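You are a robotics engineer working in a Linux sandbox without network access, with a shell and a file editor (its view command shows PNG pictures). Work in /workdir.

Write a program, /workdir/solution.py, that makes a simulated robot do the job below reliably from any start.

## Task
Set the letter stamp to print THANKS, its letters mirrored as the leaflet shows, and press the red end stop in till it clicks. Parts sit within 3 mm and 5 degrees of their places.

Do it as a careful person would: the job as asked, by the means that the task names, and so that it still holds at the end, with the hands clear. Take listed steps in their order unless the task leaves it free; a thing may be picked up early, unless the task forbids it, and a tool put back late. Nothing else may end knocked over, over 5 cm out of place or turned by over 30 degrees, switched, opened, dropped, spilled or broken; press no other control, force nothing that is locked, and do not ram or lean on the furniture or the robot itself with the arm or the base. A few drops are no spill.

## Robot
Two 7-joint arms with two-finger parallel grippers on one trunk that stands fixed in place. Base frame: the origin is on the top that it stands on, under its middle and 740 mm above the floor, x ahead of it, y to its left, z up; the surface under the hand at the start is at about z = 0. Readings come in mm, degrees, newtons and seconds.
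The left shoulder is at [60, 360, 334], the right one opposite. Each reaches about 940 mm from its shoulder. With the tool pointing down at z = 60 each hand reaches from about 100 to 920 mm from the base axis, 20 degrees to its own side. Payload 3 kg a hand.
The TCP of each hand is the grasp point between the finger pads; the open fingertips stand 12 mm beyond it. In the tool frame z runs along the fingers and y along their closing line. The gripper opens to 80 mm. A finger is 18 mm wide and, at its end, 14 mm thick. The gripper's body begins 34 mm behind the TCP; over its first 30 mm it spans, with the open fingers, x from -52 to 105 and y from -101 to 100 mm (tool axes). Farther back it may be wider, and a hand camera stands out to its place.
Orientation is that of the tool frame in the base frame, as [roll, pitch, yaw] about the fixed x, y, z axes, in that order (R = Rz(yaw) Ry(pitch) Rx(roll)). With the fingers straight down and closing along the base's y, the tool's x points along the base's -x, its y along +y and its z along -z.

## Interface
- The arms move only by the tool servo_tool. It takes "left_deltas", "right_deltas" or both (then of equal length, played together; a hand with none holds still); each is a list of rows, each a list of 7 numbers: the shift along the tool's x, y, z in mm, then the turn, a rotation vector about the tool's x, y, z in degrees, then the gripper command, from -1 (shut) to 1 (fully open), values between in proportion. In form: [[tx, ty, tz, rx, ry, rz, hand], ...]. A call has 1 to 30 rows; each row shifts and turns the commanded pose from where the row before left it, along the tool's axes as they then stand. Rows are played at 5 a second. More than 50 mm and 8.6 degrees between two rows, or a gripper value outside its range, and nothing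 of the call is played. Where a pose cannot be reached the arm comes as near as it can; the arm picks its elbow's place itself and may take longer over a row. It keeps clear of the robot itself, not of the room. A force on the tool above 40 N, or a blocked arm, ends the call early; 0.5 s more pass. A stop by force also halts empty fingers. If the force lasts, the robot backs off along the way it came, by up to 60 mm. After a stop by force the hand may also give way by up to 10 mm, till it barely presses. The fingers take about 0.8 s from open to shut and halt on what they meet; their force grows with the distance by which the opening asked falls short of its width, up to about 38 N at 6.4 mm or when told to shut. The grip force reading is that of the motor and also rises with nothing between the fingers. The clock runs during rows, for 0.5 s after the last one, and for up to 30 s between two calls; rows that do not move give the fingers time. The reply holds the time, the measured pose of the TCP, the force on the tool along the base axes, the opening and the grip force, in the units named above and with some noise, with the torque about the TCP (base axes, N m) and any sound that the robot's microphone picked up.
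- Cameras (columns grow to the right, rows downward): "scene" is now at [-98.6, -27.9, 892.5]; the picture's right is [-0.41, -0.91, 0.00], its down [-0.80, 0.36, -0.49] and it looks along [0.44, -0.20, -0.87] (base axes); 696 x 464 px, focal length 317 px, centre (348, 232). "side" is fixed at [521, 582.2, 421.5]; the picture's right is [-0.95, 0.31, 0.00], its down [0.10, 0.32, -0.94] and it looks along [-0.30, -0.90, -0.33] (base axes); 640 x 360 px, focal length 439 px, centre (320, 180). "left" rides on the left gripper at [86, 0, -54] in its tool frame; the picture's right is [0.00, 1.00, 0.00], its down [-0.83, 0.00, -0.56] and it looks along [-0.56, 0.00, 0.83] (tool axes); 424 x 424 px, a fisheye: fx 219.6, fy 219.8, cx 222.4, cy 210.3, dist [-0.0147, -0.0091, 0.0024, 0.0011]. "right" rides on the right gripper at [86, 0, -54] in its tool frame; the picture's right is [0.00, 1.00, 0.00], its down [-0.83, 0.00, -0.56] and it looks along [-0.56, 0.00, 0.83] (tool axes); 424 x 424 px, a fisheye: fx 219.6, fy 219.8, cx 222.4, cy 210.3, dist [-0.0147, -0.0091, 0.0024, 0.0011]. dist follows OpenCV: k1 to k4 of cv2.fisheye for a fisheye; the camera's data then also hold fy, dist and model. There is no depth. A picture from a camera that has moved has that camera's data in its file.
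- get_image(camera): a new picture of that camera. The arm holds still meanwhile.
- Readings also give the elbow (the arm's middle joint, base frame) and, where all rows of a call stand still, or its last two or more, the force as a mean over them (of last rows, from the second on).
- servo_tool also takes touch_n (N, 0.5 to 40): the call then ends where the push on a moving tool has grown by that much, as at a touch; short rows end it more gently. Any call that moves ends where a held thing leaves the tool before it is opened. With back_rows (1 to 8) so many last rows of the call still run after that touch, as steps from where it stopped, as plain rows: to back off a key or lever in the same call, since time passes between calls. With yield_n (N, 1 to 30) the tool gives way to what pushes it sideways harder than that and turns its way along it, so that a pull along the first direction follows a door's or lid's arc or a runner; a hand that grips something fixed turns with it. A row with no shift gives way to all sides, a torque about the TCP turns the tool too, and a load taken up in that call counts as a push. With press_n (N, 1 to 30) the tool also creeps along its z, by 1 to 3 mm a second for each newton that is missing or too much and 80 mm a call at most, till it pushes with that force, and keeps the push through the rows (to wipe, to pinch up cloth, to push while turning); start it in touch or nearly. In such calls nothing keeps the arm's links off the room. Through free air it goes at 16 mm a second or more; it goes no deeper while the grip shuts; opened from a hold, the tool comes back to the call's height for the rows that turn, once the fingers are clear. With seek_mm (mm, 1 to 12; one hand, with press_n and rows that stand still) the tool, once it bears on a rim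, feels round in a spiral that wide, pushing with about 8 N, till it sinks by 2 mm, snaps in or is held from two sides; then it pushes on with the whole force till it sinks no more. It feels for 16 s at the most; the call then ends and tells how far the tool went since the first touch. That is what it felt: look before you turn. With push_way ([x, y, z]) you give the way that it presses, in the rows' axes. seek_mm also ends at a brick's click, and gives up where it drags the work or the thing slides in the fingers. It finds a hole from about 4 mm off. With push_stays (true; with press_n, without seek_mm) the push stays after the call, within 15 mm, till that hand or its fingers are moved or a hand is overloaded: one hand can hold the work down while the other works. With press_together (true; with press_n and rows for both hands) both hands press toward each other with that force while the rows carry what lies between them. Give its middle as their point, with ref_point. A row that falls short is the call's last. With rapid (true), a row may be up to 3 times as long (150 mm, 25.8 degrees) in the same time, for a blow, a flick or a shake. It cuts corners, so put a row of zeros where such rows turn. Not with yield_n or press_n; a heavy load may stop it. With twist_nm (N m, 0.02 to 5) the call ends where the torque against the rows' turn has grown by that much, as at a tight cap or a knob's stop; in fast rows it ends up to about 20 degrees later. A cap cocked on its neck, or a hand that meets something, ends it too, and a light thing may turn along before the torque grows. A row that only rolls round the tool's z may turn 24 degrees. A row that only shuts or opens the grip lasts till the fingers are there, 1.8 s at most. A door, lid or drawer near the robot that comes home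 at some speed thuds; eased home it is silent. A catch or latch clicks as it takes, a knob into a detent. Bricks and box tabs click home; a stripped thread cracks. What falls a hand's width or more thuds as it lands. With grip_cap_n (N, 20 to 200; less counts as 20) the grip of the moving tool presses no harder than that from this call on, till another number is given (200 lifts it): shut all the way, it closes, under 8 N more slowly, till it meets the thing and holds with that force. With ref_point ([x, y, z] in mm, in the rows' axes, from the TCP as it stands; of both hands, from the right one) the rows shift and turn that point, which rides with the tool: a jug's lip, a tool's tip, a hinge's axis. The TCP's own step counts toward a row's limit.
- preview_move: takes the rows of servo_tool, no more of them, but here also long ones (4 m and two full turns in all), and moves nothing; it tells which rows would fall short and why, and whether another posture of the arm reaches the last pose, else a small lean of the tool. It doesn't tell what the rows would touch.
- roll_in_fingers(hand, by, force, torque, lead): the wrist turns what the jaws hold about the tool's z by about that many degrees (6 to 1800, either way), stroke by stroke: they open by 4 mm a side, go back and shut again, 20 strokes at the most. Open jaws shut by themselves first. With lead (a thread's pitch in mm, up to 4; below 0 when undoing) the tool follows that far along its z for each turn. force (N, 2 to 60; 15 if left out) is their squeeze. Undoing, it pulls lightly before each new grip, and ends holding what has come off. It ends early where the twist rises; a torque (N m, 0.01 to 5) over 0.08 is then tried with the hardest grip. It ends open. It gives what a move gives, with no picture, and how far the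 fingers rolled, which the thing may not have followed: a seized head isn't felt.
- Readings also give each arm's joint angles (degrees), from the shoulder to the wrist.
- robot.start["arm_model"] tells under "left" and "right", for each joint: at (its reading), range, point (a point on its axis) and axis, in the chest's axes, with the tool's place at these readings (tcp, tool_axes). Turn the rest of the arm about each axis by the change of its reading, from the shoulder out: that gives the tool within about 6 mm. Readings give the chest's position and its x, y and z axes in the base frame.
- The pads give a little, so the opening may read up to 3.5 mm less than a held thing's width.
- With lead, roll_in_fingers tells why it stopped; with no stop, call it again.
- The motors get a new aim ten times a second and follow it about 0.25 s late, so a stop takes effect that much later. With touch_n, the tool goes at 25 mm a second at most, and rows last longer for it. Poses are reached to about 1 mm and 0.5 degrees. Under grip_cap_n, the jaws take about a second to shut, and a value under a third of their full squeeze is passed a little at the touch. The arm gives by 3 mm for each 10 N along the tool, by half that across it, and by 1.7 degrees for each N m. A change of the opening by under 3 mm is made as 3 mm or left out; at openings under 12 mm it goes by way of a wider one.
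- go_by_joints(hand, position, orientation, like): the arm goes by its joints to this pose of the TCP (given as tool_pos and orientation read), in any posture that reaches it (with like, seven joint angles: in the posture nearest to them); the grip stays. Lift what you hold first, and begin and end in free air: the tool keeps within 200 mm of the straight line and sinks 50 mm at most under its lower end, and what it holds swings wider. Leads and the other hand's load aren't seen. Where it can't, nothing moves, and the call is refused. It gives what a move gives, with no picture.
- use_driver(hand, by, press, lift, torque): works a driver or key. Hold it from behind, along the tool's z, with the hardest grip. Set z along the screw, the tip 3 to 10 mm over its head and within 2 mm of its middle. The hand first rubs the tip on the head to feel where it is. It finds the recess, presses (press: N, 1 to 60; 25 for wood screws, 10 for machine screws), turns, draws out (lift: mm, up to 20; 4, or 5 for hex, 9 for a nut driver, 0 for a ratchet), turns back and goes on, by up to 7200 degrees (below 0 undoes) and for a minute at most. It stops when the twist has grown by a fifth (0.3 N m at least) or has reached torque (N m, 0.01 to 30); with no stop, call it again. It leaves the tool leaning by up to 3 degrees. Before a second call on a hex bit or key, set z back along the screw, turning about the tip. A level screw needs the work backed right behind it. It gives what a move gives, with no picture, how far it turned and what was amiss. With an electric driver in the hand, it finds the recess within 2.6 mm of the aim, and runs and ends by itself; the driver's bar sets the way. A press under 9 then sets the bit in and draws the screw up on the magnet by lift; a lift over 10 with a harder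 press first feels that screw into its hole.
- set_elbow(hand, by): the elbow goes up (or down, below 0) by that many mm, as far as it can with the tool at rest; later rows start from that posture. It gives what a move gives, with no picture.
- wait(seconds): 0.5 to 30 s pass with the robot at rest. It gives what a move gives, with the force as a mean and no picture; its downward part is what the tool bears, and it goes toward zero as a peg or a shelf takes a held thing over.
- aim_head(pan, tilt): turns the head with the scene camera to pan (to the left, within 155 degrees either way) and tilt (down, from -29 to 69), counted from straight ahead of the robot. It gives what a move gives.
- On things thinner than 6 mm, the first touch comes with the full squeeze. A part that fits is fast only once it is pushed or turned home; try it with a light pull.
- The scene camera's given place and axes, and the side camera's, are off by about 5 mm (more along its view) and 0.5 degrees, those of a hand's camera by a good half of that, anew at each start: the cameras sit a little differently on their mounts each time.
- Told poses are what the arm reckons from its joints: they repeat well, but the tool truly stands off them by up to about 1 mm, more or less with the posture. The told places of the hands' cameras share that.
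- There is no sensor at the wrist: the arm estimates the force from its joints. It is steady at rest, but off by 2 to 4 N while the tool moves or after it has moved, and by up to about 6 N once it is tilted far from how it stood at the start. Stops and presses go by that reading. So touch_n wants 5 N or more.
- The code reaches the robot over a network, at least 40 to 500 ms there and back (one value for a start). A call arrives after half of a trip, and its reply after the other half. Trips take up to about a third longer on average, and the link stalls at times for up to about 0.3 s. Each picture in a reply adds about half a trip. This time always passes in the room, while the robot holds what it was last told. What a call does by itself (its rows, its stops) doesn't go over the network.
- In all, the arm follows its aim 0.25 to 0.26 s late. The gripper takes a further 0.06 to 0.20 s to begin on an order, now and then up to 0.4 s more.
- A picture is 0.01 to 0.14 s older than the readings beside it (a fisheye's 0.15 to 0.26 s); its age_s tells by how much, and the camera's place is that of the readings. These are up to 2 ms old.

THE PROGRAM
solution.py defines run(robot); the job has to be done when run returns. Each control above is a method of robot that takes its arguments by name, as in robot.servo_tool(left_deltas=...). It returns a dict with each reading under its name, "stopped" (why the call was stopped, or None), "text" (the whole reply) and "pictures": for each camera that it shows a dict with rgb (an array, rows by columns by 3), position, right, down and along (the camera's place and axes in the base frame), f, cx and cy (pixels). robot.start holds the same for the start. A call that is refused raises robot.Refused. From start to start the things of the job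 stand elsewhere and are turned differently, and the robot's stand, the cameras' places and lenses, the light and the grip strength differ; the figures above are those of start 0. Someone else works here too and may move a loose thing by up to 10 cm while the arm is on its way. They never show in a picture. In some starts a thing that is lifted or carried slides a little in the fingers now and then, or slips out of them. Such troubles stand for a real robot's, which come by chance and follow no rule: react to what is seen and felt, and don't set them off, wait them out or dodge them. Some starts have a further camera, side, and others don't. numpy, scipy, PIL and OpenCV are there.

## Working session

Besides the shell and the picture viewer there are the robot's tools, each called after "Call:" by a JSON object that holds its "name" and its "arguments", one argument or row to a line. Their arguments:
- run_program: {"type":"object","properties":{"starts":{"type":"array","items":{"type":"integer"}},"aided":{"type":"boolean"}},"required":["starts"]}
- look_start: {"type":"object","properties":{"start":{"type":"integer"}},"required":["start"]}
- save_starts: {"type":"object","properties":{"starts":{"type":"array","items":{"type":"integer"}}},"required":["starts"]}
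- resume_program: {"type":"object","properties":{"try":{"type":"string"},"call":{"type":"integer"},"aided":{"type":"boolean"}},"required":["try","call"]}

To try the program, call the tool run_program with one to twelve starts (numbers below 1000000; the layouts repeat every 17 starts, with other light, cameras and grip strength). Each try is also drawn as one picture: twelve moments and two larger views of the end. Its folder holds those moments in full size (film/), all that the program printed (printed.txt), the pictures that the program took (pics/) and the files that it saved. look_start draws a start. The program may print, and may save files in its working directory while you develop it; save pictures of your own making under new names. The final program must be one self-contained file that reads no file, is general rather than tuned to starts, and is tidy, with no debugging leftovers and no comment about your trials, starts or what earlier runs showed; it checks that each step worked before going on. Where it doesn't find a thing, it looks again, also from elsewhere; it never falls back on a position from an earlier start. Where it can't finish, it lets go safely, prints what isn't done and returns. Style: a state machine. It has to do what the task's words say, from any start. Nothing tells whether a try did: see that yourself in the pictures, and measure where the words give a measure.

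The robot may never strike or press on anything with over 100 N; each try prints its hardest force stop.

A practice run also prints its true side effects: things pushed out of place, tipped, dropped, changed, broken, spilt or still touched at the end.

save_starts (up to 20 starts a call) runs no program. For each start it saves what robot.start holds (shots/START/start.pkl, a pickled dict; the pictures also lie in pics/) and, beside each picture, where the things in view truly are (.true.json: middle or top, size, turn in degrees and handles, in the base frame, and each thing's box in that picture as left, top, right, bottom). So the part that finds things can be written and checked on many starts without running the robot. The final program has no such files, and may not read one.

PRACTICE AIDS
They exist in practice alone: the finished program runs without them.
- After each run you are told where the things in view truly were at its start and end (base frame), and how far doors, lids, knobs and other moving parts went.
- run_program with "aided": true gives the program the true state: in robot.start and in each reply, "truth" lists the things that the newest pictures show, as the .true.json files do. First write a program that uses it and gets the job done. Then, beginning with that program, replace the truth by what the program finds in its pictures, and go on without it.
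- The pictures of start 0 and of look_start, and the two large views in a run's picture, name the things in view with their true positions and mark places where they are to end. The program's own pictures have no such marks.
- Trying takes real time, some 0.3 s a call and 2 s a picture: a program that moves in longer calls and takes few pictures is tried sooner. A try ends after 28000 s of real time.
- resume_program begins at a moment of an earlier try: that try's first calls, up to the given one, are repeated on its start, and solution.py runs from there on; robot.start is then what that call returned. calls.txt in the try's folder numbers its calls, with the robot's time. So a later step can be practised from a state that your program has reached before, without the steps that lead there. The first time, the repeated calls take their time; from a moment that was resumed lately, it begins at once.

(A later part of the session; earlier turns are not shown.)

```bash
cd /workdir; cat src/30_robot.py src/50_arm.py
```

```text
# ---------------------------------------------------------------- the robot's shape

SIDES = ("left", "right")
SHOULDER = {"left": np.array([60.0, 360, 334]), "right": np.array([60.0, -360, 334])}
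LINKS = ((0, 0, 0), (0, -90, 0), (0, 90, 316), (82.5, 90, 0), (-82.5, -90, 384), (0, 90, 0),
         (88, 90, 207))  # offset, twist and length of each link
JOINT_SIGN = {"left": np.array([-1, 1, -1, -1, -1, -1, -1]),
              "right": np.array([1, 1, 1, -1, 1, -1, 1])}
JOINT_ZERO = np.array([0, 0, 0, 0, 0, 180, 180])
JOINT_LOW = np.array([-164, -99, -164, 6, -164, -33, -209])
JOINT_HIGH = np.array([164, 99, 164, 174, 164, 179, 119])
PARKED = np.array([0.0, -30, 0, 95, 0, 100, 0])

# Balls that enclose the arm: link, centre in the link's frame, radius.
BALLS = np.array([
    (0, 0, -30, -50, 60), (0, 0, -72, 0, 62),
    (1, 0, 0, 72, 62), (1, 0, -50, 32, 62), (1, 0, -105, 0, 62), (1, 0, -160, 0, 60),
    (2, 0, 0, -100, 60), (2, 25, 18, -58, 60), (2, 55, 35, -25, 60), (2, 82, 55, 0, 60),
    (3, 0, 0, 55, 60), (3, -30, 30, 35, 60), (3, -65, 60, 15, 60), (3, -82, 100, 0, 60),
    (4, 0, 0, -235, 60), (4, 0, 18, -190, 58), (4, 0, 55, -145, 45), (4, 0, 80, -105, 38),
    (4, 0, 88, -60, 42), (4, 0, 82, 0, 54), (4, 0, 42, 0, 54),
    (5, 0, 0, 8, 54), (5, 45, 8, 0, 52), (5, 88, 0, 0, 48), (5, 88, 55, 0, 48),
    (6, 0, 0, -172, 47), (6, 0, 0, -142, 47), (6, 0, 68, -138, 30), (6, 0, -68, -138, 30),
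    (6, 0, 70, -72, 38), (6, 0, -70, -72, 38), (6, 0, 0, -72, 45), (6, 91, 0, -63, 20),
    (6, 0, 0, -10, 25)], float)
LINKS_ONLY, FOREARM, HAND = slice(0, 29), slice(10, 29), slice(29, None)

HAND_BODY = [Box((-22, 22), (-101, 101), (-55, -34)), Box((-31, 31), (-101, 101), (-117, -55)),
             Box((-52, -31), (-18, 18), (-83, -43)),
             Box((-13, 13), (-13, 13), (-13, 13), shift(91, 0, -64) @ turn("y", -34))]
HAND_SKIN = np.concatenate([box.skin(12) for box in HAND_BODY])
CAMERA_MOUNT = shift(86, 0, -54) @ turn("y", -34.3) @ turn("z", 90)
PAD_CORNERS = lattice((-9, 9), [0], (-4, 12))
PAD_MIDDLE = PAD_CORNERS.mean(0)


def fingers(gap):
    pieces = ((9, (0, 14), (-4, 12)), (10, (8, 20), (-14, -4)), (11, (14, 27), (-34, -14)))
    return [Box((-wide, wide), sorted(way * (gap / 2 + np.array(thick))), long)
            for way in (-1, 1) for wide, thick, long in pieces]


FINGER_SKIN = np.concatenate([box.skin(7) for box in fingers(2)])


def hand_points(gap, load=()):
    """Points all over the hand, and over the boxes that it holds, in the tool frame."""
    opened = FINGER_SKIN + np.sign(FINGER_SKIN) * (0, gap / 2 - 1, 0)
    return np.concatenate([HAND_SKIN, opened] + [box.skin(7) for box in load])


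def link_pose(index, angle):
    offset, twist, length = LINKS[index]
    pose = np.tile(np.eye(4), np.shape(angle) + (1, 1))
    pose[..., 0, 0] = pose[..., 1, 1] = np.cos(angle)
    pose[..., 1, 0] = np.sin(angle)
    pose[..., 0, 1] = -np.sin(angle)
    pose[..., 2, 3] = length
    return shift(offset) @ turn("x", twist) @ pose


def link_frames(side, joints):
    """The poses of the seven links; the last is that of the tool."""
    angles = np.radians(np.asarray(joints) * JOINT_SIGN[side] + JOINT_ZERO)
    frames = [shift(*SHOULDER[side])]
    for index in range(7):
        frames.append(frames[-1] @ link_pose(index, angles[..., index]))
    return np.stack(frames[1:], -3)


def arm_balls(side, joints):
    """Centre and radius of each ball; the left arm is the mirror image of the right."""
    link = BALLS[:, 0].astype(int)
    centres = BALLS[:, 1:4].copy()
    if side == "left":
        centres[np.arange(len(link)), 1 + link % 2] *= -1
    frames = link_frames(side, joints)[..., link, :3, :]
    centres = np.einsum("...bij,bj->...bi", frames[..., :3], centres) + frames[..., 3]
    return np.insert(centres, 3, BALLS[:, 4], axis=-1)


def postures(side, tool, spare=6.0):
    """Joint angles that put the tool at a pose, `spare` degrees inside the joints' ranges."""
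    roll = np.radians(np.arange(JOINT_LOW[6], JOINT_HIGH[6], 2.0) * JOINT_SIGN[side][6] + 180)
    wrist = shift(*-SHOULDER[side]) @ tool @ np.linalg.inv(link_pose(6, roll))
    axes, reach = wrist[:, :3, :3], wrist[:, :3, 3]
    upper, lower = np.hypot(316, 82.5), np.hypot(384, 82.5)
    zero, found = np.zeros_like(roll), []

    def seen_from(frame, vector):
        return np.einsum("nji,nj->ni", frame[:, :3, :3], vector)

    with np.errstate(invalid="ignore"):
        elbow = (np.arccos((upper ** 2 + lower ** 2 - (reach ** 2).sum(1)) / (2 * upper * lower))
                 - np.pi - np.arctan2(82.5, 316) - np.arctan2(82.5, 384))
        straight = link_pose(2, zero) @ link_pose(3, elbow) @ link_pose(4, zero)
        wanted, given = seen_from(straight, straight[:, :3, 3]), seen_from(axes, reach)
        opening = np.arccos(wanted[:, 2] / np.hypot(given[:, 0], given[:, 1]))
        for way, flip in itertools.product((1, -1), repeat=2):
            bend = np.arctan2(given[:, 0], given[:, 1]) + way * opening
            forearm = axes @ link_pose(5, bend)[:, :3, :3].transpose(0, 2, 1)
            got = seen_from(forearm, reach)
            twist = np.arctan2(wanted[:, 1], wanted[:, 0]) - np.arctan2(got[:, 1], got[:, 0])
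            below = (link_pose(3, elbow) @ link_pose(4, twist))[:, :3, :3]
            top = forearm @ below.transpose(0, 2, 1)
            found.append(np.stack([np.arctan2(flip * top[:, 1, 2], flip * top[:, 0, 2]),
                                   flip * np.arccos(np.clip(top[:, 2, 2], -1, 1)),
                                   np.arctan2(flip * top[:, 2, 1], -flip * top[:, 2, 0]),
                                   elbow, twist, bend, roll], 1))
        middle = (JOINT_LOW + JOINT_HIGH) / 2
        joints = (np.degrees(np.concatenate(found)) - JOINT_ZERO) * JOINT_SIGN[side]
        joints = (joints - middle + 180) % 360 - 180 + middle
    inside = (joints > JOINT_LOW + spare) & (joints < JOINT_HIGH - spare)
    return joints[inside.all(1) & (joints[:, 3] > 42)]


# The camera's mast and the arms' feet, with the berth that the robot insists on.
STAND = [Drum(0, 0, 59, 50), Drum(0, 0, 36, 100), Box((-115, 85), (-30, 30), (80, 108), pad=6),
         Box((-20, 20), (-20, 20), (0, 850), shift(z=100) @ turn("y", -11.5), pad=10),
         Box((-160, -60), (-70, 70), (840, 940), pad=20)]
STAND += [solid for x, y, z in SHOULDER.values()
          for solid in (Drum(x, y, 108, 154), Drum(x, y, 80, z),
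                        Box((x - 155, x), (y - 95, y + 95), (0, 90), pad=8))]
# No hand goes round behind the mast, or far back or up, where no camera has looked.
STAND += [Box((-3000, -40), (-10, 10), (0, 3000)), Box((-3000, -400), (-3000, 3000), (0, 3000)),
          Box((-3000, 3000), (-3000, 3000), (1100, 3000))]


class Space:
    """Tells where one arm is free to be."""

    LINK_MARGIN = 8.0

    def __init__(self, side, boxes, other_joints):
        self.side = side
        self.other_arm = arm_balls(SIDES[side == "left"], other_joints) + [0, 0, 0, 15]
        self.boxes = list(boxes)
        self.all_boxes = self.boxes + STAND

    def hand_room(self, tools, points):
        """How far points of the hand stay from all that stands on the table, for each pose."""
        tools = np.asarray(tools).reshape(-1, 4, 4)
        middle = (points.min(0) + points.max(0)) / 2
        radius = np.linalg.norm(points - middle, axis=1).max()
        centres = tools[:, :3, :3] @ middle + tools[:, :3, 3]
        placed = points @ tools[:, :3, :3].transpose(0, 2, 1) + tools[:, None, :3, 3]
        room = np.full(len(tools), 30.0)
        for box in self.all_boxes:
            near = box.distance(centres) - radius < room
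            if near.any():
                room[near] = np.minimum(room[near], box.distance(placed[near]).min(1))
        return room

    def arm_room(self, joints):
        """How far the links stay from everything and from each other, for each posture."""
        balls = arm_balls(self.side, joints)

        def gaps(a, b):
            length = np.linalg.norm(a[..., :, None, :3] - b[..., None, :, :3], axis=-1)
            return (length - a[..., :, None, 3] - b[..., None, :, 3]).min((-1, -2))

        room = [gaps(balls, self.other_arm), gaps(balls[:, 19:], balls[:, :6]),
                gaps(balls[:, HAND], balls[:, :17]),
                (balls[:, FOREARM, 2] - balls[:, FOREARM, 3]).min(1)]
        links, forearm = balls[:, LINKS_ONLY], balls[:, FOREARM]
        room += [(box.distance(links[..., :3]) - links[..., 3]).min(1) for box in self.boxes]
        from_stand = [(solid.distance(forearm[..., :3]) - forearm[..., 3]).min(1)
                      for solid in STAND]
        return np.minimum(np.min(room, 0) - self.LINK_MARGIN, np.min(from_stand, 0))

    def room(self, joints, points):
        tools = link_frames(self.side, joints)[:, 6]
        height = (tools[:, 2, :3] @ points.T).min(1) + tools[:, 2, 3]
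        return np.min([self.arm_room(joints), self.hand_room(tools, points), height], 0)

    def posture(self, tools, near):
        """The best posture for the first tool pose from which the others can be reached too.

        Returns the posture and its cost, or None.
        """
        options = cost = None
        for tool in tools:
            joints = postures(self.side, tool)
            if len(joints):
                room = self.arm_room(joints)
                spare = np.minimum(joints - JOINT_LOW, JOINT_HIGH - joints)
                strain = (np.maximum(25 - spare, 0) ** 2).sum(1) / 5 + 2 * np.maximum(25 - room, 0)
                joints, strain = joints[room > 0], strain[room > 0]
            if not len(joints):
                return None
            if options is None:
                options, last = joints, joints
                cost = strain + 0.5 * np.linalg.norm(joints - near, axis=1)
                cost += 0.4 * np.abs(joints[:, [0, 2, 4]]).sum(1)
            else:
                change = np.linalg.norm(last[:, None] - joints, axis=2)
                nearest = change.argmin(1)
                cost = cost + np.where(change.min(1) < 40, strain[nearest], np.inf)
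                last = joints[nearest]
        best = cost.argmin()
        return (options[best], cost[best]) if np.isfinite(cost[best]) else None

    def route(self, start, goal, points, margin):
        """Postures from start to goal with free straight joint moves between them, or None."""
        ends = np.array([start, goal])
        at_ends = self.room(ends, points)

        def free(a, b):
            steps = np.linspace(a, b, int(np.abs(b - a) @ [8, 8, 6, 6, 3, 3, 1.5] / 14) + 2)
            away = np.linalg.norm(steps[:, None] - ends, axis=2)
            needed = np.minimum(margin, (at_ends - 1.5 + 0.3 * away).min(1))
            return all((self.room(steps[k::4], points) >= needed[k::4]).all()
                       for k in range(min(4, len(steps))))

        if free(start, goal):
            return [goal]
        for lift in (2, 4, 7, 11, 16):
            middle = (start + goal) / 2 - [0, lift, 0, 0, 0, 0, 0]
            if free(start, middle) and free(middle, goal):
                return [middle, goal]
        path = self._search(start, goal, free)
        if path is None:
            return None
        short = [0]
        while short[-1] < len(path) - 1:
            here = short[-1]
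            short.append(next(k for k in range(len(path) - 1, here, -1)
                              if k == here + 1 or free(path[here], path[k])))
        return [path[k] for k in short[1:]]

    @staticmethod
    def _search(start, goal, free):
        """Grow a tree of postures from each end, toward ever bolder detours, till they meet."""
        random = np.random.default_rng(0)
        trees = [[[start]], [[goal]]]
        for attempt in range(600):
            grown, other = trees[attempt % 2], trees[1 - attempt % 2]
            aim = start + random.random() * (goal - start) + [0, -12, 0, 0, 0, 0, 0]
            aim = np.clip(aim + random.normal(0, attempt / 6, 7), JOINT_LOW + 6, JOINT_HIGH - 6)
            branch = min(grown, key=lambda chain: np.linalg.norm(chain[-1] - aim))
            if attempt % 4 > 1:
                aim = branch[-1] + unit(aim - branch[-1] + random.normal(0, 15, 7)) * 15
                aim = np.clip(aim, JOINT_LOW + 6, JOINT_HIGH - 6)
            if not free(branch[-1], aim):
                continue
            grown.append(branch + [aim])
            meeting = min(other, key=lambda chain: np.linalg.norm(chain[-1] - aim))
            if free(aim, meeting[-1]):
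                path = grown[-1] + meeting[::-1]
                return path[::-1] if attempt % 2 else path
        return None


# ---------------------------------------------------------------- moving

OUT_OF_REACH = "its aim is out of reach"


class Arm:
    """One arm with its gripper and camera."""

    def __init__(self, robot, readings, sounds, side):
        self.robot, self.readings, self.sounds, self.side = robot, readings, sounds, side
        self.aim = self.tool
        self.grip = 1.0
        self.mount = CAMERA_MOUNT
        self.shunned = []  # tool poses that have proved of no use

    def _read(self, name):
        return np.array(self.readings[f"{self.side}_{name}"], float)

    @property
    def tool(self):
        pose = shift(*self._read("tool_pos"))
        pose[:3, :3] = Rotation.from_euler("xyz", self._read("orientation"), True).as_matrix()
        return pose

    @property
    def joints(self):
        return self._read("joint angles")

    @property
    def gap(self):
        return float(self._read("finger_gap"))

    @property
    def force(self):
        return self._read("ft_force")

    @property
    def holding(self):
        return self.grip == -1 and self.gap > 8

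    def is_at(self, tool):
        return np.less(apart(self.tool, tool), (6, 5)).all()

    def shuns(self, tool):
        return any(np.less(apart(tool, pose), (60, 8)).all() for pose in self.shunned)

    def _note(self, reply):
        self.readings.update(reply)
        self.sounds.append(str(reply.get("heard", "")))
        return reply["stopped"]

    def _play(self, poses, rest=0, **options):
        """Lead the tool through poses, one to a row."""
        steps = [inverse(a) @ b for a, b in zip([self.aim, *poses], poses)] + [np.eye(4)] * rest
        rows = [[*map(float, [*step[:3, 3], *rotation_vector(step)]), self.grip] for step in steps]
        try:
            reply = self.robot.servo_tool(**{f"{self.side}_deltas": rows}, **options)
        except self.robot.Refused as refusal:
            raise Setback(f"the {self.side} arm was refused a move: {refusal}")
        stopped = self._note(reply)
        start, self.aim = self.aim, self.tool if stopped else poses[-1]
        if stopped and "on the row's line" in stopped:
            way = poses[-1][:3, 3] - start[:3, 3]
            share = (self.tool[:3, 3] - start[:3, 3]) @ way / max(way @ way, 1e-6)
            self.aim = between(start, poses[-1], share)
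        elif "out of reach" in reply["text"]:
            self.aim = self.tool
            if np.greater(apart(self.tool, poses[-1]), (2.5, 2)).any():
                self.shunned.append(poses[-1])
                stopped = stopped or OUT_OF_REACH
        return stopped

    def move(self, target, speed=100.0, touch=None, rest=0):
        """Go straight to a pose. Returns None, or why the arm stopped on the way."""
        length, angle = apart(self.aim, target)
        count = int(np.clip(np.ceil(max(5 * length / speed, angle / 6)), 1, 30 - rest))
        return self._play([between(self.aim, target, (k + 1) / count) for k in range(count)],
                          rest, **({"touch_n": touch} if touch else {}))

    def go(self, target, **options):
        """A move that is to meet nothing."""
        stopped = self.move(target, **options)
        if stopped:
            raise Setback(f"the {self.side} arm was stopped: {stopped}")

    def seek(self, push, radius):
        """Press straight down, and feel round till the thing in the fingers sinks into its hole."""
        self._play([self.aim], 4, press_n=push, seek_mm=radius,
                   push_way=(-self.tool[2, :3]).tolist())
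        self.aim = self.tool

    def take_bearings(self):
        """In free air, reckon from the measured pose if it has strayed from the commanded one."""
        distance, angle = apart(self.aim, self.tool)
        if distance > 1.0 or angle > 1.0:
            self.aim = self.tool

    def open_to(self, gap):
        grip = float(np.clip(gap / 40 - 1, -1, 1))
        if grip != self.grip:
            self.grip = grip
            self._play([self.aim])

    def swing(self, joints):
        """Go to a posture by the joints, in pieces short enough to keep to the straight way.

        Tells whether the arm got there; it goes no farther once it has strayed from that way.
        """
        start = self.joints
        count = int(np.ceil((np.abs(joints - start) / [45, 35, 60, 45, 90, 60, 150]).max()))
        postures = np.linspace(start, joints, count + 1)
        for before, after in zip(postures, postures[1:]):
            tool = link_frames(self.side, after)[6]
            angles = Rotation.from_matrix(tool[:3, :3]).as_euler("xyz", True)
            try:
                stopped = self._note(self.robot.go_by_joints(
                    hand=self.side, position=tool[:3, 3].tolist(), orientation=angles.tolist(),
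                    like=after.tolist()))
                self.aim = self.tool if stopped else tool
            except self.robot.Refused:
                stopped = self._play(link_frames(self.side, np.linspace(before, after, 30))[:, 6])
            if stopped not in (None, OUT_OF_REACH):
                raise Setback(f"the {self.side} arm was stopped: {stopped}")
            if not self.is_at(tool) or np.abs(self.joints - after).max() > 8:
                self.aim = self.tool
                return False
        return True

    def picture(self):
        return self.robot.get_image(camera=self.side)["pictures"][self.side]

    def look(self):
        self.move(self.aim)
        screens = [box.moved(self.tool, 0.7) for box in HAND_BODY[:2] + fingers(self.gap + 2)]
        return View(self.picture(), self.tool @ self.mount, screens)


class Hands:
    """Both arms, of which one works at a time, and the ways that they take."""

    def __init__(self, robot, scene):
        readings = dict(robot.start)
        self.scene = scene
        self.sounds = []
        self.arms = {side: Arm(robot, readings, self.sounds, side) for side in SIDES}
        self.working = self.arms["left"]

    def heard(self, *words):
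        return any(word in sound for word in words for sound in self.sounds)

    def other(self, arm):
        return self.arms[SIDES[arm.side == "left"]]

    def travel(self, arm, posture, load=()):
        """Take a free way to a posture, with the boxes `load` given in the tool's frame.

        The way is planned anew whenever the arm has strayed from it.
        """
        space = Space(arm.side, self.scene.obstacles(), self.other(arm).joints)
        goal, too_wide = link_frames(arm.side, posture)[6], np.inf
        for margin in (15, 15, 28, 15, 8, 8):
            if margin < too_wide:
                route = space.route(arm.joints, posture, hand_points(arm.gap, load), margin)
                if route is None:
                    too_wide = margin
                elif all(map(arm.swing, route)) or arm.is_at(goal):
                    return
        arm.shunned.append(goal)
        raise Setback(f"the {arm.side} arm has no free way")

    def work_with(self, side):
        """Make one arm the working one, and have the other wait out of its way."""
        idle = self.other(self.arms[side])
        if apart(idle.tool, link_frames(idle.side, PARKED)[6])[0] > 20:
            self.working = idle
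            self.travel(idle, PARKED)
        self.working = self.arms[side]

    def look_from(self, eye, headings=(180, 150, 210, 120, 240, 90, 270, 0), tilts=(15, 30)):
        """A view from a point, by the camera that gets there most easily; None if neither does."""
        tools = [shift(*eye) @ downward(heading, tilt) @ shift(*-CAMERA_MOUNT[:3, 3])
                 for tilt in tilts for heading in headings]
        room_known = self.scene.bench is not None
        for arm in [self.working, self.other(self.working)] if room_known else [self.arms["left"]]:
            idle = PARKED if room_known else self.other(arm).joints
            space, options = Space(arm.side, self.scene.obstacles(), idle), []
            points = hand_points(arm.gap)
            for rank, tool in enumerate(tools):
                room = min(space.hand_room(tool, points)[0], carry(tool, points)[:, 2].min())
                found = room > 12 and not arm.shuns(tool) and space.posture([tool], arm.joints)
                options += [(found[1] + 12 * rank, found[0])] if found else []
            if options:
                if room_known:
                    self.work_with(arm.side)
                self.working = arm
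                self.travel(arm, min(options, key=lambda option: option[0])[1])
                return arm.look()
        return None
```

```bash
cd /workdir; cat src/60_scene.py src/20_kit.py; cat dev/hooks.py dev/data.py dev/t11.py dev/build.sh
```

```text
# ---------------------------------------------------------------- what is where

SURE, LIKELY = 0.85, 0.72  # correlations from which a match is believed, alone and with a reason


def is_red(view, point):
    return view.sample(view.pixels(point + level_shifts(4, 4)), view.crimson).mean() > 0.5


class Scene:
    """What is known of the table and of the things on it."""

    def __init__(self):
        self.bench = None  # the stamp's frame, turned so that y leads away from the robot
        self.stamp = None
        self.leaflet = None
        self.parts = {name: Part(name) for name in WIDTHS}
        self.wanted = [self.parts[name] for name in (*WORD, STOP)]
        self.spares = [part for part in self.parts.values() if part not in self.wanted]
        self.row = []  # the parts that are set, in their order
        self.strays = []  # points at which something lies that has not been made out

    def fixtures(self, pad=2.0):
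        return ([box.moved(self.bench, pad) for box in (HOLDER, *CRADLE, PEG_PLATE)]
                + [box.moved(self.leaflet, 4 * pad) for box in LEAFLET])

    def obstacles(self, without=()):
        boxes = [] if self.bench is None else [box.moved(self.bench) for box in ROOM]
        if self.leaflet is None:
            return boxes + [Box((400, 1500), (-1500, 1500), (0, 275)),
                            Box((150, 1500), (-1500, 1500), (0, 140))]
        boxes += [part.bounds.moved(part.pose, 2.0) for part in self.parts.values()
                  if part.pose is not None and part not in without]
        boxes += [Box((-16, 16), (-16, 16), (0, 26), shift(x, y), 6) for x, y, _ in self.strays]
        return boxes + self.fixtures()

    def blockers(self, without=None):
        """What may stand between a camera and a part that is off the table."""
        return [part.bounds.moved(part.pose) for part in self.row if part is not without]

    def in_slot(self, pose):
        x, y, z = carry(inverse(self.stamp), pose[:3, 3])
        return abs(x) < ROW_END and abs(y) < 4 and RIM - 4 < z < RIM + 14

    def slack(self, part):
        """How far a part in the slot stands short of its place."""
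        return max(0.0, -(inverse(self.stamp @ part.place()) @ part.pose)[0, 3])

    def in_place(self, part, pose):
        return pose is not None and np.less(apart(pose, self.stamp @ part.place()), (3, 5)).all()

    def on_table(self):
        return [part for part in self.parts.values()
                if part.pose is not None and part.pose[2, 3] < 25]

    def note_homes(self):
        for spare in self.spares:
            standing = spare.pose is not None and not spare.has_fallen(spare.pose)
            spare.home = spare.pose if standing else None

    def to_do(self):
        """The parts that are yet to be set, then the spare letters that are to be put back."""
        return self.wanted[len(self.row):] + [part for part in self.spares if part.upset()]

    def missing(self):
        return [part for part in self.to_do() if part.pose is None]

    def row_before(self, part):
        """The boxes of the row as it will stand when it is a part's turn."""
        return [other.bounds.moved(self.stamp @ other.place(), 2.0)
                for other in self.wanted[:self.wanted.index(part)]]

    def follow_stamp(self, view, blockers=()):
        """Fit the stamp, which has some play in its cradle, anew; tells if it was made out."""
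        for slack, reaches in ((1, (4, 2.5, 1.5)), (4, (9, 6, 4, 2.5, 1.5))):
            stamp, share = fit_holder(view, self.stamp, (slack, slack, 0.4, 0, 0, 0.3 * slack),
                                      reaches, [*self.blockers(), *blockers])
            if share > 0.65:
                stamp = level(*stamp[:2, 3], heading_of(stamp))
                for part in self.parts.values():
                    if part.pose is not None and self.in_slot(part.pose):
                        part.pose = stamp @ inverse(self.stamp) @ part.pose
                self.stamp = stamp
                return True
        return False

    def notice(self, view):
        """Take in what a picture shows on the table."""
        fixtures = self.fixtures()
        spots = find_spots(view, self.bench, fixtures)

        def in_plain_view(point):
            around = point + lattice((-14, 14), (-14, 14), [0])
            return (np.linalg.norm(point[:2] - view.eye[:2]) < view.eye[2]
                    and view.shows(farther(view.eye, around), fixtures).all())

        def near(point, points):
            return any(np.linalg.norm(point[:2] - other[:2]) < 24 for other in points)

        for part in self.on_table():
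            if in_plain_view(part.pose[:3, 3]) and not near(part.pose[:3, 3], spots):
                part.pose = None
        for spot in spots:
            there = [part for part in self.on_table() if near(spot, [part.pose[:3, 3]])]
            if any(1.2 * part.seen_from < np.linalg.norm(spot - view.eye) for part in there):
                continue
            match = self.identify(view, spot, there)
            if match is None:
                for part in there:
                    self.find_again(view, part)
            elif match.part not in self.row:
                for part in self.on_table():
                    if apart(part.pose, match.pose)[0] < 14:
                        part.pose = None
                match.part.seen(match.pose, view.eye)
        self.strays = [stray for stray in self.strays
                       if not in_plain_view(stray) and not near(stray, spots)] + list(spots)
        known = [part.pose[:3, 3] for part in self.on_table()]
        self.strays = [stray for stray in self.strays if not near(stray, known)]

    def identify(self, view, spot, there):
        """The part at a spot, where the parts `there` are thought to be; None if not made out.

        The rests of a fallen part look alike from the side, so it is judged from above alone.
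        A fallen block is taken for the one that was there, or else for the first that is missing.
        """
        fixtures, above = self.fixtures(), unit(view.eye - spot)[2] > 0.85
        if is_red(view, spot):
            fallen = [self.parts[STOP]]
        else:
            guesses = [(part, level(*spot[:2], yaw, HALF_HEIGHT))
                       for part in self.parts.values() if part.name != STOP
                       for yaw in range(0, 360 // len(part.twins), 10)]
            matches = recognise(view, guesses, level_shifts(9, 1.5), fixtures)
            best = max((refine(view, match, np.eye(4), ON_LEVEL, fixtures) for match in matches[:4]
                        if match.score >= matches[0].score - 0.1), key=lambda match: match.score)
            rival = max(match.score for match in matches if match.part is not best.part)
            if best.score > min(SURE, max(LIKELY, rival + 0.12)):
                return best
            fallen = [part for part in there + self.missing() if part.name != STOP]
            above &= np.linalg.norm(view.eye - spot) < 265
        best = find_fallen(view, fallen[0], spot, fixtures) if above and fallen else None
        return best if best and best.score > (SURE if best.part.name == STOP else LIKELY) else None

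    def find_again(self, view, part):
        """Look for a part about where and how it is thought to rest."""
        if part.name == STOP and self.in_slot(part.pose):
            if is_red(view, carry(part.pose, (0, 0, HALF_HEIGHT))):
                part.seen(part.pose, view.eye)
            return
        blockers = self.blockers(part) + (self.fixtures() if part.pose[2, 3] < 25 else [])
        by_face = part.name != STOP and unit(carry(inverse(part.pose), view.eye))[2] > 0.45
        here = shift(*part.pose[:3, 3])
        poses = [part.pose]
        if part.has_fallen(part.pose):
            poses = [part.resting(part.pose @ turn("z", roll)) for roll in range(0, 360, 90)]
        guesses = [(part, here @ turn("z", yaw) @ inverse(here) @ pose)
                   for pose in poses for yaw in range(-15, 16, 5)]
        match = recognise(view, guesses, level_shifts(6, 1.0), blockers, by_face)[0]
        match = refine(view, match, np.eye(4), ON_LEVEL, blockers, by_face)
        if match.score > (SURE if part.name == STOP else LIKELY):
            part.seen(match.pose, view.eye)

    def find_in_slot(self, view, part, short_by=0.0):
        """Look for a part in the slot, about so far short of its place."""
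        place, blockers = self.stamp @ part.place() @ shift(-short_by), self.blockers(part)
        if part.name == STOP:
            return place if is_red(view, carry(place, (0, 0, HALF_HEIGHT + 2))) else None
        shifts = lattice(span(-12, 3, 1), [0], [0]) @ place[:3, :3].T
        guesses = [(part, place @ turn("z", yaw)) for yaw in range(0, 360 // len(part.twins), 180)]
        best = max((refine(view, match, place, (2, 0.5, 1, 1, 1, 1), blockers)
                    for match in recognise(view, guesses, shifts, blockers)),
                   key=lambda match: match.score + 0.01 * (apart(match.pose, place)[1] < 90))
        return best.pose if best.score > LIKELY else None

    def follow_row(self, view):
        """Find the parts of the row anew, which may have slid back; returns those not seen."""
        unseen, slack = [], 0.0
        for part in self.row:
            poses = (self.find_in_slot(view, part, slack + more) for more in (0, 14, 28, 42))
            pose = next((pose for pose in poses if pose is not None), None)
            if pose is None:
                unseen.append(part)
            else:
                part.pose = pose
                slack = self.slack(part)
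        return unseen

    def find_lost(self, view, unseen):
        """A rough pose for something that lies on the holder, or on the unseen parts of the row."""
        known = [part.bounds.moved(part.pose, 2.0) for part in self.parts.values()
                 if part.pose is not None]
        point = find_on_holder(view, self.stamp, known)
        if point is not None:
            backs = [carry(inverse(self.stamp), box.corners())[:, 0].min() for box in known
                     if self.in_slot(box.pose)]
            x = min(point[0], min(backs, default=np.inf) - PAD_CORNERS.max(0)[0] - 2)
            return self.stamp @ shift(x, 0, RIM + HALF_HEIGHT)
        if unseen:
            x = np.mean([part.place()[0, 3] for part in unseen])
            return self.stamp @ shift(x, 0, SLOT_FLOOR + 2 * HALF_HEIGHT + TYPE_FACE)
        return None


# ---------------------------------------------------------------- the kit

# The stamp's frame lies on the table under the holder's middle, x toward the end where the word
# begins and y toward the leaflet. A part's frame lies in the middle of its body, with the axes
# that the stamp's frame has once the part is set.
WORD = "THANKS"
STOP = "end stop"
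WIDTHS = {"T": 20, "H": 24, "A": 26, "N": 25, "K": 22, "S": 19, "E": 18, "R": 28, STOP: 16}
HALF_DEPTH, HALF_HEIGHT = 13.0, 12.0
WOOD_TOP, TYPE_FOOT, TYPE_FACE = 13.0, 15.0, 17.0
RIM, SLOT_FLOOR, ROW_END, PEG_HOLE = 75.0, 64.0, 77.0, -69.0
FALLEN = (turn("y", 90), turn("x", 90), turn("x", 180))  # how a part may lie, unless upright
HOLDER = Box((-84.3, 84.3), (-20.3, 20.3), (10, RIM))
CRADLE = [Box((-93, 93), (-29, 29), (0, 58)), Box((-107, 107), (-29, 29), (0, 4))]
PEG_PLATE = Box((-201, -149), (68, 102), (0, 14))
WORK_AREA = Box((-350, 370), (-370, 400), (-10, 200))
ROOM = [Box((378, 900), (-3000, 3000), (-500, 3000), pad=8),  # side wall
        Box((-3000, 3000), (412, 900), (-500, 3000), pad=8),  # front wall
        Box((318, 400), (-3000, -45), (175, 208), pad=10),  # window sill
        Box((-1200, -365), (-300, 412), (0, 40), pad=5),  # the neighbouring kit
        Box((-720, -520), (140, 350), (0, 140), pad=10)]
SHEET = turn("x", 60)  # in the leaflet's frame, which lies in the middle of its lower edge
LEAFLET = [Box((-210, 210), (0, 305), (-40, 0), SHEET), Box((-210, 210), (60, 195), (0, 100))]

# The raised letters as they look from above: outlines anticlockwise, counters clockwise.
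GLYPHS = {letter: [np.array(ring.split(), float).reshape(-1, 2) for ring in rings.split("/")]
          for letter, rings in {
    "T": "-7.6 10 -7.6 6.7 -1.8 6.7 -1.8 -10 1.8 -10 1.8 6.7 7.6 6.7 7.6 10",
    "H": """-9.3 10 -9.3 -10 -4.9 -10 -4.9 -1.5 4.9 -1.5 4.9 -10 9.3 -10 9.3 10 4.9 10 4.9 2
            -4.9 2 -4.9 10""",
    "A": """-2.5 10 -10.6 -10 -6 -10 -4.1 -4.9 4.1 -4.9 6 -10 10.6 -10 2.5 10 /
            0 6 2.8 -1.6 -2.8 -1.6""",
    "N": "-10 10 -10 -10 -4.6 -10 5.8 5.2 5.8 -10 10 -10 10 10 4.6 10 -5.8 -5.2 -5.8 10",
    "K": """-7.8 10 -0.9 1.6 -8.4 -10 -4.2 -10 1.9 -0.9 4.5 -2.6 4.5 -10 8.2 -10 8.2 10 4.5 10
            4.5 1.2 -3.6 10""",
    "S": """-2.5 9.7 -5.2 8.1 -6.3 5.2 -3.4 4.6 -2.4 6.3 0 7 2.2 6.5 3.1 4.7 1.8 2.7 -3.6 1
            -5.8 -0.8 -6.8 -3.4 -6.6 -5.9 -5.2 -8.2 -3.1 -9.5 0 -10 3.1 -9.5 5.8 -7.7 6.9 -4.7
            3.8 -4.1 2.5 -6.3 0 -7 -2.6 -6.3 -3.5 -4.4 -1.9 -2.1 3.5 -0.4 5.2 1 6.2 3.4 6.1 6.2
            5.2 7.9 3.2 9.3 0.4 10""",
    "E": """-5.8 10 -5.8 6.8 3 6.8 3 1.8 -5.2 1.8 -5.2 -1.4 3 -1.4 3 -6.8 -6.2 -6.8 -6.2 -10
            6.2 -10 6.2 10""",
    "R": """-3.8 10 -7 9.2 -9.4 7.6 -10.6 5 -10.2 2.2 -8.6 0.1 -5.2 -1.6 -11.4 -10 -6 -10 -0.4 -2.4
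            6.1 -2.4 6.1 -10 11 -10 11 10 / -5.2 4.5 -3.9 6.2 -1.8 6.8 6.1 6.8 6.1 0.8 -2.6 0.8
            -4.8 2.1""",
}.items()}


class Part:
    """A letter block or the end stop, and where it was last seen (None while unknown)."""

    def __init__(self, name):
        self.name, self.width = name, WIDTHS[name]
        self.title = name if name == STOP else f"letter {name}"
        self.pose = None
        self.seen_from = np.inf  # how far off the camera was
        self.home = None  # of a spare letter: where it stood before anything fell
        half = self.width / 2
        top = HALF_HEIGHT if name == STOP else WOOD_TOP
        self.body = Box((-half, half), (-HALF_DEPTH, HALF_DEPTH), (-HALF_HEIGHT, top))
        if name == STOP:
            self.extra = Box((-3.7, 3.7), (-3.7, 3.7), (-22, -HALF_HEIGHT))  # the peg
            ends = self.extra.corners()
        else:
            self.extra = Box((0.5 - half, half - 0.5), (-12.5, 12.5), (top, TYPE_FOOT))  # rubber
            ends = lattice((2 - half, half - 2), (-10, 10), [TYPE_FACE])
        self.corners = np.concatenate([self.body.corners(), ends])
        self.bounds = Box(*zip(self.corners.min(0), self.corners.max(0)))
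        self.twins = [np.eye(4)] + [turn("z", 180)] * (name in ("H", "N", STOP))

    def seen(self, pose, eye):
        self.pose, self.seen_from = pose, np.linalg.norm(pose[:3, 3] - eye)

    def resting(self, pose, floor=0.0):
        """The pose, raised or lowered till the part touches a level floor."""
        return shift(z=floor - carry(pose, self.corners)[:, 2].min()) @ pose

    def turns_needed(self, pose):
        """How many quarter turns part a resting pose from one that the part can be set from."""
        if self.name == STOP and pose[2, 2] < 0.7:
            return (0, 2, 1)[np.abs(pose[2, :3]).argmax()]
        return 1 - int(np.round(pose[2, 2]))

    def has_fallen(self, pose):
        return self.name != STOP and pose[2, 2] < 0.7

    def likenesses(self, pose):
        """The poses that the part may be gripped by as well as by this one."""
        if not self.has_fallen(pose):
            return [pose @ twin for twin in self.twins]
        step = 90 if abs(self.width - 2 * HALF_DEPTH) <= 4 else 180
        return [self.resting(pose @ turn("z", roll)) for roll in range(0, 360, step)]

    def upset(self):
        """Whether it is a spare letter that no longer stands as it did."""
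        return self.home is not None and (
            self.pose is None or np.greater(apart(self.pose, self.home), (35, 20)).any())

    def place(self):
        """Its pose in the finished stamp, in the stamp's frame."""
        x = PEG_HOLE
        if self.name != STOP:
            x = ROW_END - sum(map(WIDTHS.get, WORD[:WORD.index(self.name)])) - self.width / 2
        return shift(x, 0, SLOT_FLOOR + HALF_HEIGHT)




# ---- development only
import pickle, time, traceback
np.set_printoptions(suppress=True, precision=1, linewidth=200)
_LOG = open('trace.txt', 'w'); _VIEWS = []; _JOB = []
def _say(*a): print(*a, file=_LOG, flush=True)
def _fmt(T): return f'{T[:3,3]}{rotation_vector(T)}'
_n0 = Arm._note
def _note(self, reply):
    r = _n0(self, reply); J = _JOB[0]
    h = ' '.join(l for l in reply['text'].splitlines() if 'heard' in l)
    if h: h += str([k for k in reply if 'heard' in k or 'sound' in k])
    t = self.tool; rel = carry(inverse(J.scene.stamp), t[:3,3]) if J.scene.stamp is not None else t[:3,3]
    _say(f"   #{_CALLS[0]} t{reply['time']:.0f} {self.side[0]} {t[:3,3]} rel{rel} h{heading_of(t):.0f} t{tilt_of(t):.0f} gap{self.gap:.1f} F{self.force} q{self.joints.round().astype(int).tolist()}", h, ('STOP ' + r) if r else '')
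    return r
Arm._note = _note
_l0 = Arm.look
def _look(self):
    pics = []; p0 = self.picture
    def grab():
        pics.append(p0()); return pics[-1]
    self.picture = grab
    v = _l0(self); del self.picture; J = _JOB[0]
    _VIEWS.append(dict(call=_CALLS[0], picture=pics[0], tool=self.tool, mount=self.mount, gap=self.gap, side=self.side, hold=J.hold, part=J.plan and J.plan.part.name,
        bench=J.scene.bench, stamp=J.scene.stamp, leaflet=J.scene.leaflet, poses={n: None if p.pose is None else p.pose.copy() for n, p in J.scene.parts.items()}, row=[p.name for p in J.scene.row], state=_STATE[0],
        joints={s: a.joints for s, a in J.hands.arms.items()}, strays=list(J.scene.strays)))
    _say(f'   look {len(_VIEWS)-1} (call {_CALLS[0]})'); return v
Arm.look = _look
_STATE = ['']; _CALLS = [0]
def _wrap(name):
    f = getattr(Job, name)
    def g(self):
        _STATE[0] = name; _say(name.upper(), f'cpu{time.process_time():.0f}')
        try: r = f(self)
        except Setback as e: _say('  SETBACK', e); raise
        if r in (State.APPROACH, State.FETCH):
            p = self.plan; _say('  plan', p.part.name, p.side, 'stage' if p.rest is not None else 'slot', 'tilt', round(tilt_of(p.pick.tool)), p.pose[:3,3], round(heading_of(p.pose)), 'up', p.pose[2,:3], '->', p.put.tool[:3,3], round(tilt_of(p.put.tool)))
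        if name in ('survey', 'search', 'set_down', 'review'): _say('  known', {n: (*p.pose[:3,3].round().tolist(), round(heading_of(p.pose))) for n, p in self.scene.parts.items() if p.pose is not None and p not in self.scene.row}, 'strays', self.scene.strays)
        return r
    setattr(Job, name, g)
for _s in State:
    if _s is not State.DONE: _wrap(_s.name.lower())
_s0 = Scene.find_in_slot
def _fis(self, view, part, *a):
    p = _s0(self, view, part, *a); _say('  inslot', part.name, None if p is None else _fmt(inverse(self.stamp @ part.place()) @ p)); return p
Scene.find_in_slot = _fis
_h0 = find_hold
def find_hold(view, part, tool, hold):
    h = _h0(view, part, tool, hold)
    _say('  hold change', part.name, None if h is None else _fmt(hold @ inverse(h))); return h
_f0 = fit_holder
def fit_holder(view, stamp, *a):
    r = _f0(view, stamp, *a); _say('  holder', r[0][:3,3], f'{heading_of(r[0]):.2f} share {r[1]:.2f}'); return r
_r0 = refine
def refine(*a, **k):
    m = _r0(*a, **k)
    if _STATE[0] not in ('survey', 'search', 'approach'): _say(f'    refine {m.part.name} {a[1].score:.2f}->{m.score:.2f}')
    return m
_w0 = Arm.swing
def _swing(self, joints):
    r = _w0(self, joints)
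    if not r: _say('   STRAYED', np.round(joints))
    return r
Arm.swing = _swing
class _Counting:
    def __init__(self, robot): self._r = robot
    def __getattr__(self, k):
        v = getattr(self._r, k)
        if not callable(v) or k == 'Refused': return v
        def g(*a, **kw):
            _CALLS[0] += 1
            try:
                r = v(*a, **kw)
                if k == 'go_by_joints':
                    dev = np.abs(np.array(r[kw['hand'] + '_joint angles']) - kw['like']).max()
                    if dev > 3: _say(f'   DEVIATION {dev:.0f}', np.round(kw['like']))
                return r
            except self._r.Refused as e: _say('   REFUSED', k, str(e)[:120]); raise
        return g
def run(robot):
    job = Job(_Counting(robot)); _JOB.append(job)
    try: job.run()
    finally: pickle.dump(_VIEWS, open('views.pkl', 'wb'))
import sys,pickle,glob; sys.path.insert(0,'dev')
from cam import tile,save,grid
for f in sorted(glob.glob('src/*.py')): exec(compile(open(f).read(),f,"exec"))
np.set_printoptions(suppress=True,precision=2,linewidth=200)
def toolpose(st,s):
    T=shift(*st[s+'_tool_pos']); T[:3,:3]=Rotation.from_euler('xyz',st[s+'_orientation'],True).as_matrix(); return T
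def screens_(tool,gap): return [b.moved(tool,1.5) for b in HAND_BODY[:2]+fingers(gap)]
MOUNTS=pickle.load(open('dev/mounts.pkl','rb'))
RUNS=['005_start14','005_start3','005_start7']
def views():
    for run in RUNS:
        T,log=pickle.load(open(f'runs/{run}/log.pkl','rb'))
        for tag,s,p,st in log:
            tool=toolpose(st,s); yield run,T,tag,s,View(p,tool@MOUNTS[run,s],screens_(tool,80)),tool
def rect(v,pose,w,h,res):
    u,vv=np.meshgrid((np.arange(int(w/res))+.5)*res-w/2,(np.arange(int(h/res))+.5)*res-h/2)
    return v.sample(v.pixels(carry(pose,np.stack([u,-vv,0*u],-1))))
def u8(im): return np.clip(im,0,255).astype(np.uint8)
def load(run): return pickle.load(open(f'runs/{run}/views.pkl','rb'))
def view_of(d): return View(d['picture'],d['tool']@d['mount'],[b.moved(d['tool'],0.7) for b in HAND_BODY[:2]+fingers(d['gap']+2)])
def scene_from(d):
    sc=Scene(); sc.bench,sc.stamp,sc.leaflet=d['bench'],d['stamp'],d['leaflet']
    for n,p in d['poses'].items(): sc.parts[n].pose=p
    sc.row=[sc.parts[n] for n in d['row']]; sc.strays=list(d.get('strays',[])); return sc
def fmt(T): return f'{T[:3,3]}{rotation_vector(T)}'
exec(open('dev/data.py').read())
import json,time,types
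def truth(k):
    T={}
    for f in glob.glob(f'shots/{k}/pics/*.true.json'): T.update({t['name']:t for t in json.load(open(f))['things']})
    if k==10: T['stamp holder']={'centre':[325,-472,41]}
    return T
def scene_of(k):
    T=truth(k); sc=Scene(); sc.bench=sc.stamp=level(*T['stamp holder']['centre'][:2],-90)
    lf=T['stamp leaflet']; sc.leaflet=level(*lf['centre'][:2],lf['yaw'])@shift(0,-96)
    for n,t in T.items():
        if 'block' in n: sc.parts[n[7].upper()].pose=level(*t['centre'][:2],t['yaw'],12)
        if 'stop' in n: sc.parts[STOP].pose=level(*t['centre'][:2],t['yaw'],8)@shift(-5)@turn('y',-90)
    if sc.parts['E'].pose is None: sc.parts['E'].pose=sc.bench@level(-210,10,-6,12)
    if sc.parts[STOP].pose is None: sc.parts[STOP].pose=sc.bench@level(-110,-110,-6,8)@turn('y',-90)
    return sc
def fake(sc):
    arms={s:types.SimpleNamespace(joints=PARKED,side=s,shuns=lambda t:False) for s in SIDES}
    return types.SimpleNamespace(scene=sc,arms=arms,working=arms['left'])
def desc(pl): return f' {pl.part.name[0]}:{pl.side[0]}{tilt_of(pl.pick.tool):.0f}'+('*' if pl.rest is not None else '')+('n' if pl.pick.opening<pl.grip.width+10 else '')+('^' if abs(pl.pick.hover[2,3]-pl.pick.tool[2,3]-100)>1 else '')
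if __name__=='__main__':
  for k in map(int,sys.argv[1:]):
    sc=scene_of(k); H=fake(sc); arms=H.arms; active='left'; line=f'{k}:'; t0=time.time()
    for n in [*WORD,STOP]:
        p=sc.parts[n]
        if p.pose is None: line+=f' {n[0]}?'; continue
        for step in range(5):
            pl=plan_for(H,p)
            if pl is None: line+=f' {n[0]}:NONE'; break
            line+=desc(pl)
            arms[active].joints=PARKED; active=pl.side; arms[active].joints=pl.put.posture; H.working=arms[active]
            if pl.rest is None: break
            pl.part.pose=pl.rest
        p.pose=sc.stamp@p.place(); sc.row.append(p)
    pl=Planner(H,p).pressing(); line+=' P'+(desc(pl)+f'h{heading_of(inverse(sc.stamp)@pl.pick.tool):.0f}' if pl else 'NONE')
    print(line,f'{time.time()-t0:.0f}s',flush=True)
#!/bin/sh
# build.sh [final]
cd /workdir
cat src/*.py > solution.py
[ "$1" = final ] || cat dev/hooks.py >> solution.py
python3 -m py_compile solution.py && wc -l solution.py
```

```bash
cd /workdir; ls runs | tail -12; for r in 023_start333 023_start588; do echo == $r; grep -E "SETBACK|  plan |hold change|REFUSED|STRAYED|STOP" runs/$r/trace.txt | uniq -c | cut -c1-200 | head -30; done
```

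```text
022_start523
022_start537
022_start540
022_start554
022_start557
022_start562
023_start333
023_start503
023_start505
023_start537
023_start571
023_start588
== 023_start333
      1   plan T right slot tilt 36 [ 160.3 -575.5   12. ] -127 up [0. 0. 1.] -> [ 325.3 -537.6   92. ] 36
      1   hold change T [ 0.1 -0.1  0.6][-0.2  0.2 -0.2]
      1   plan H right slot tilt 12 [ 444.1 -475.6   12. ] -37 up [0. 0. 1.] -> [ 324.7 -518.    90.6] 12
      1   hold change H [ 1.2 -0.1 -0.9][-0.3  0.1  0.2]
      1    #65 t106 r [ 325.3 -513.6   99.1] rel[41.1  0.4 99.1] h90 t12 gap25.4 F[ 0.  -0.9  1.3] q[-25, -6, -7, 168, 23, 25, 38]  STOP stopped in row 6 (right hand): the force on the tool changed by
      1    #66 t109 r [ 325.5 -513.5   90.5] rel[41.   0.6 90.5] h90 t12 gap25.4 F[ 0.  -0.7  1.5] q[-24, -3, -7, 167, 25, 24, 36]  STOP stopped in row 5 (right hand): it sank and bears again, or is h
      1   plan A right slot tilt 0 [ 417.2 -612.3   12. ] 116 up [0. 0. 1.] -> [ 325.5 -492.3   89. ] 0
      1   hold change A [-0.2 -0.1  0.1][-0.2 -1.4 -0.1]
      1   plan N left slot tilt 24 [ 356.1 -218.1   12. ] -57 up [0. 0. 1.] -> [ 325.8 -465.3   91.6] 24
      1    STRAYED [  60.   28.    1.  122.  -18.    6. -159.]
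      1   hold change N [ 0.3 -0.1 -0.6][ 0.2 -1.  -0.2]
      1   SETBACK the letter N has slid too far in the fingers
     32   SETBACK there is no room to set the letter N down
== 023_start588
      1   plan T right slot tilt 36 [ 160.1 -576.3   12. ] -124 up [0. 0. 1.] -> [ 326.2 -537.4   92. ] 36
      1   hold change T [ 0.  -0.2  0.8][-0.2  0.   0.1]
      1   plan H right slot tilt 12 [ 443.1 -475.    12. ] -35 up [0. 0. 1.] -> [ 324.8 -516.7   90.6] 12
      1   hold change H [ 0.4 -0.1 -1.1][-0.2  0.7  0. ]
      1   plan A right slot tilt 0 [ 418.  -611.7   12. ] 116 up [0. 0. 1.] -> [ 325.  -491.8   89. ] 0
      1   hold change A [-0.7  0.1 -0.6][ 0.1 -1.4  0.1]
      1   plan N left slot tilt 24 [ 356.2 -218.9   12. ] -57 up [0. 0. 1.] -> [ 325.  -464.3   91.6] 24
      1    STRAYED [  60.   28.    1.  122.  -18.    7. -159.]
      1   hold change N [-0.7 -0.  -1.5][ 0.1 -0.7  0.2]
      1   SETBACK the letter N has slid too far in the fingers
     32   SETBACK there is no room to set the letter N down
```

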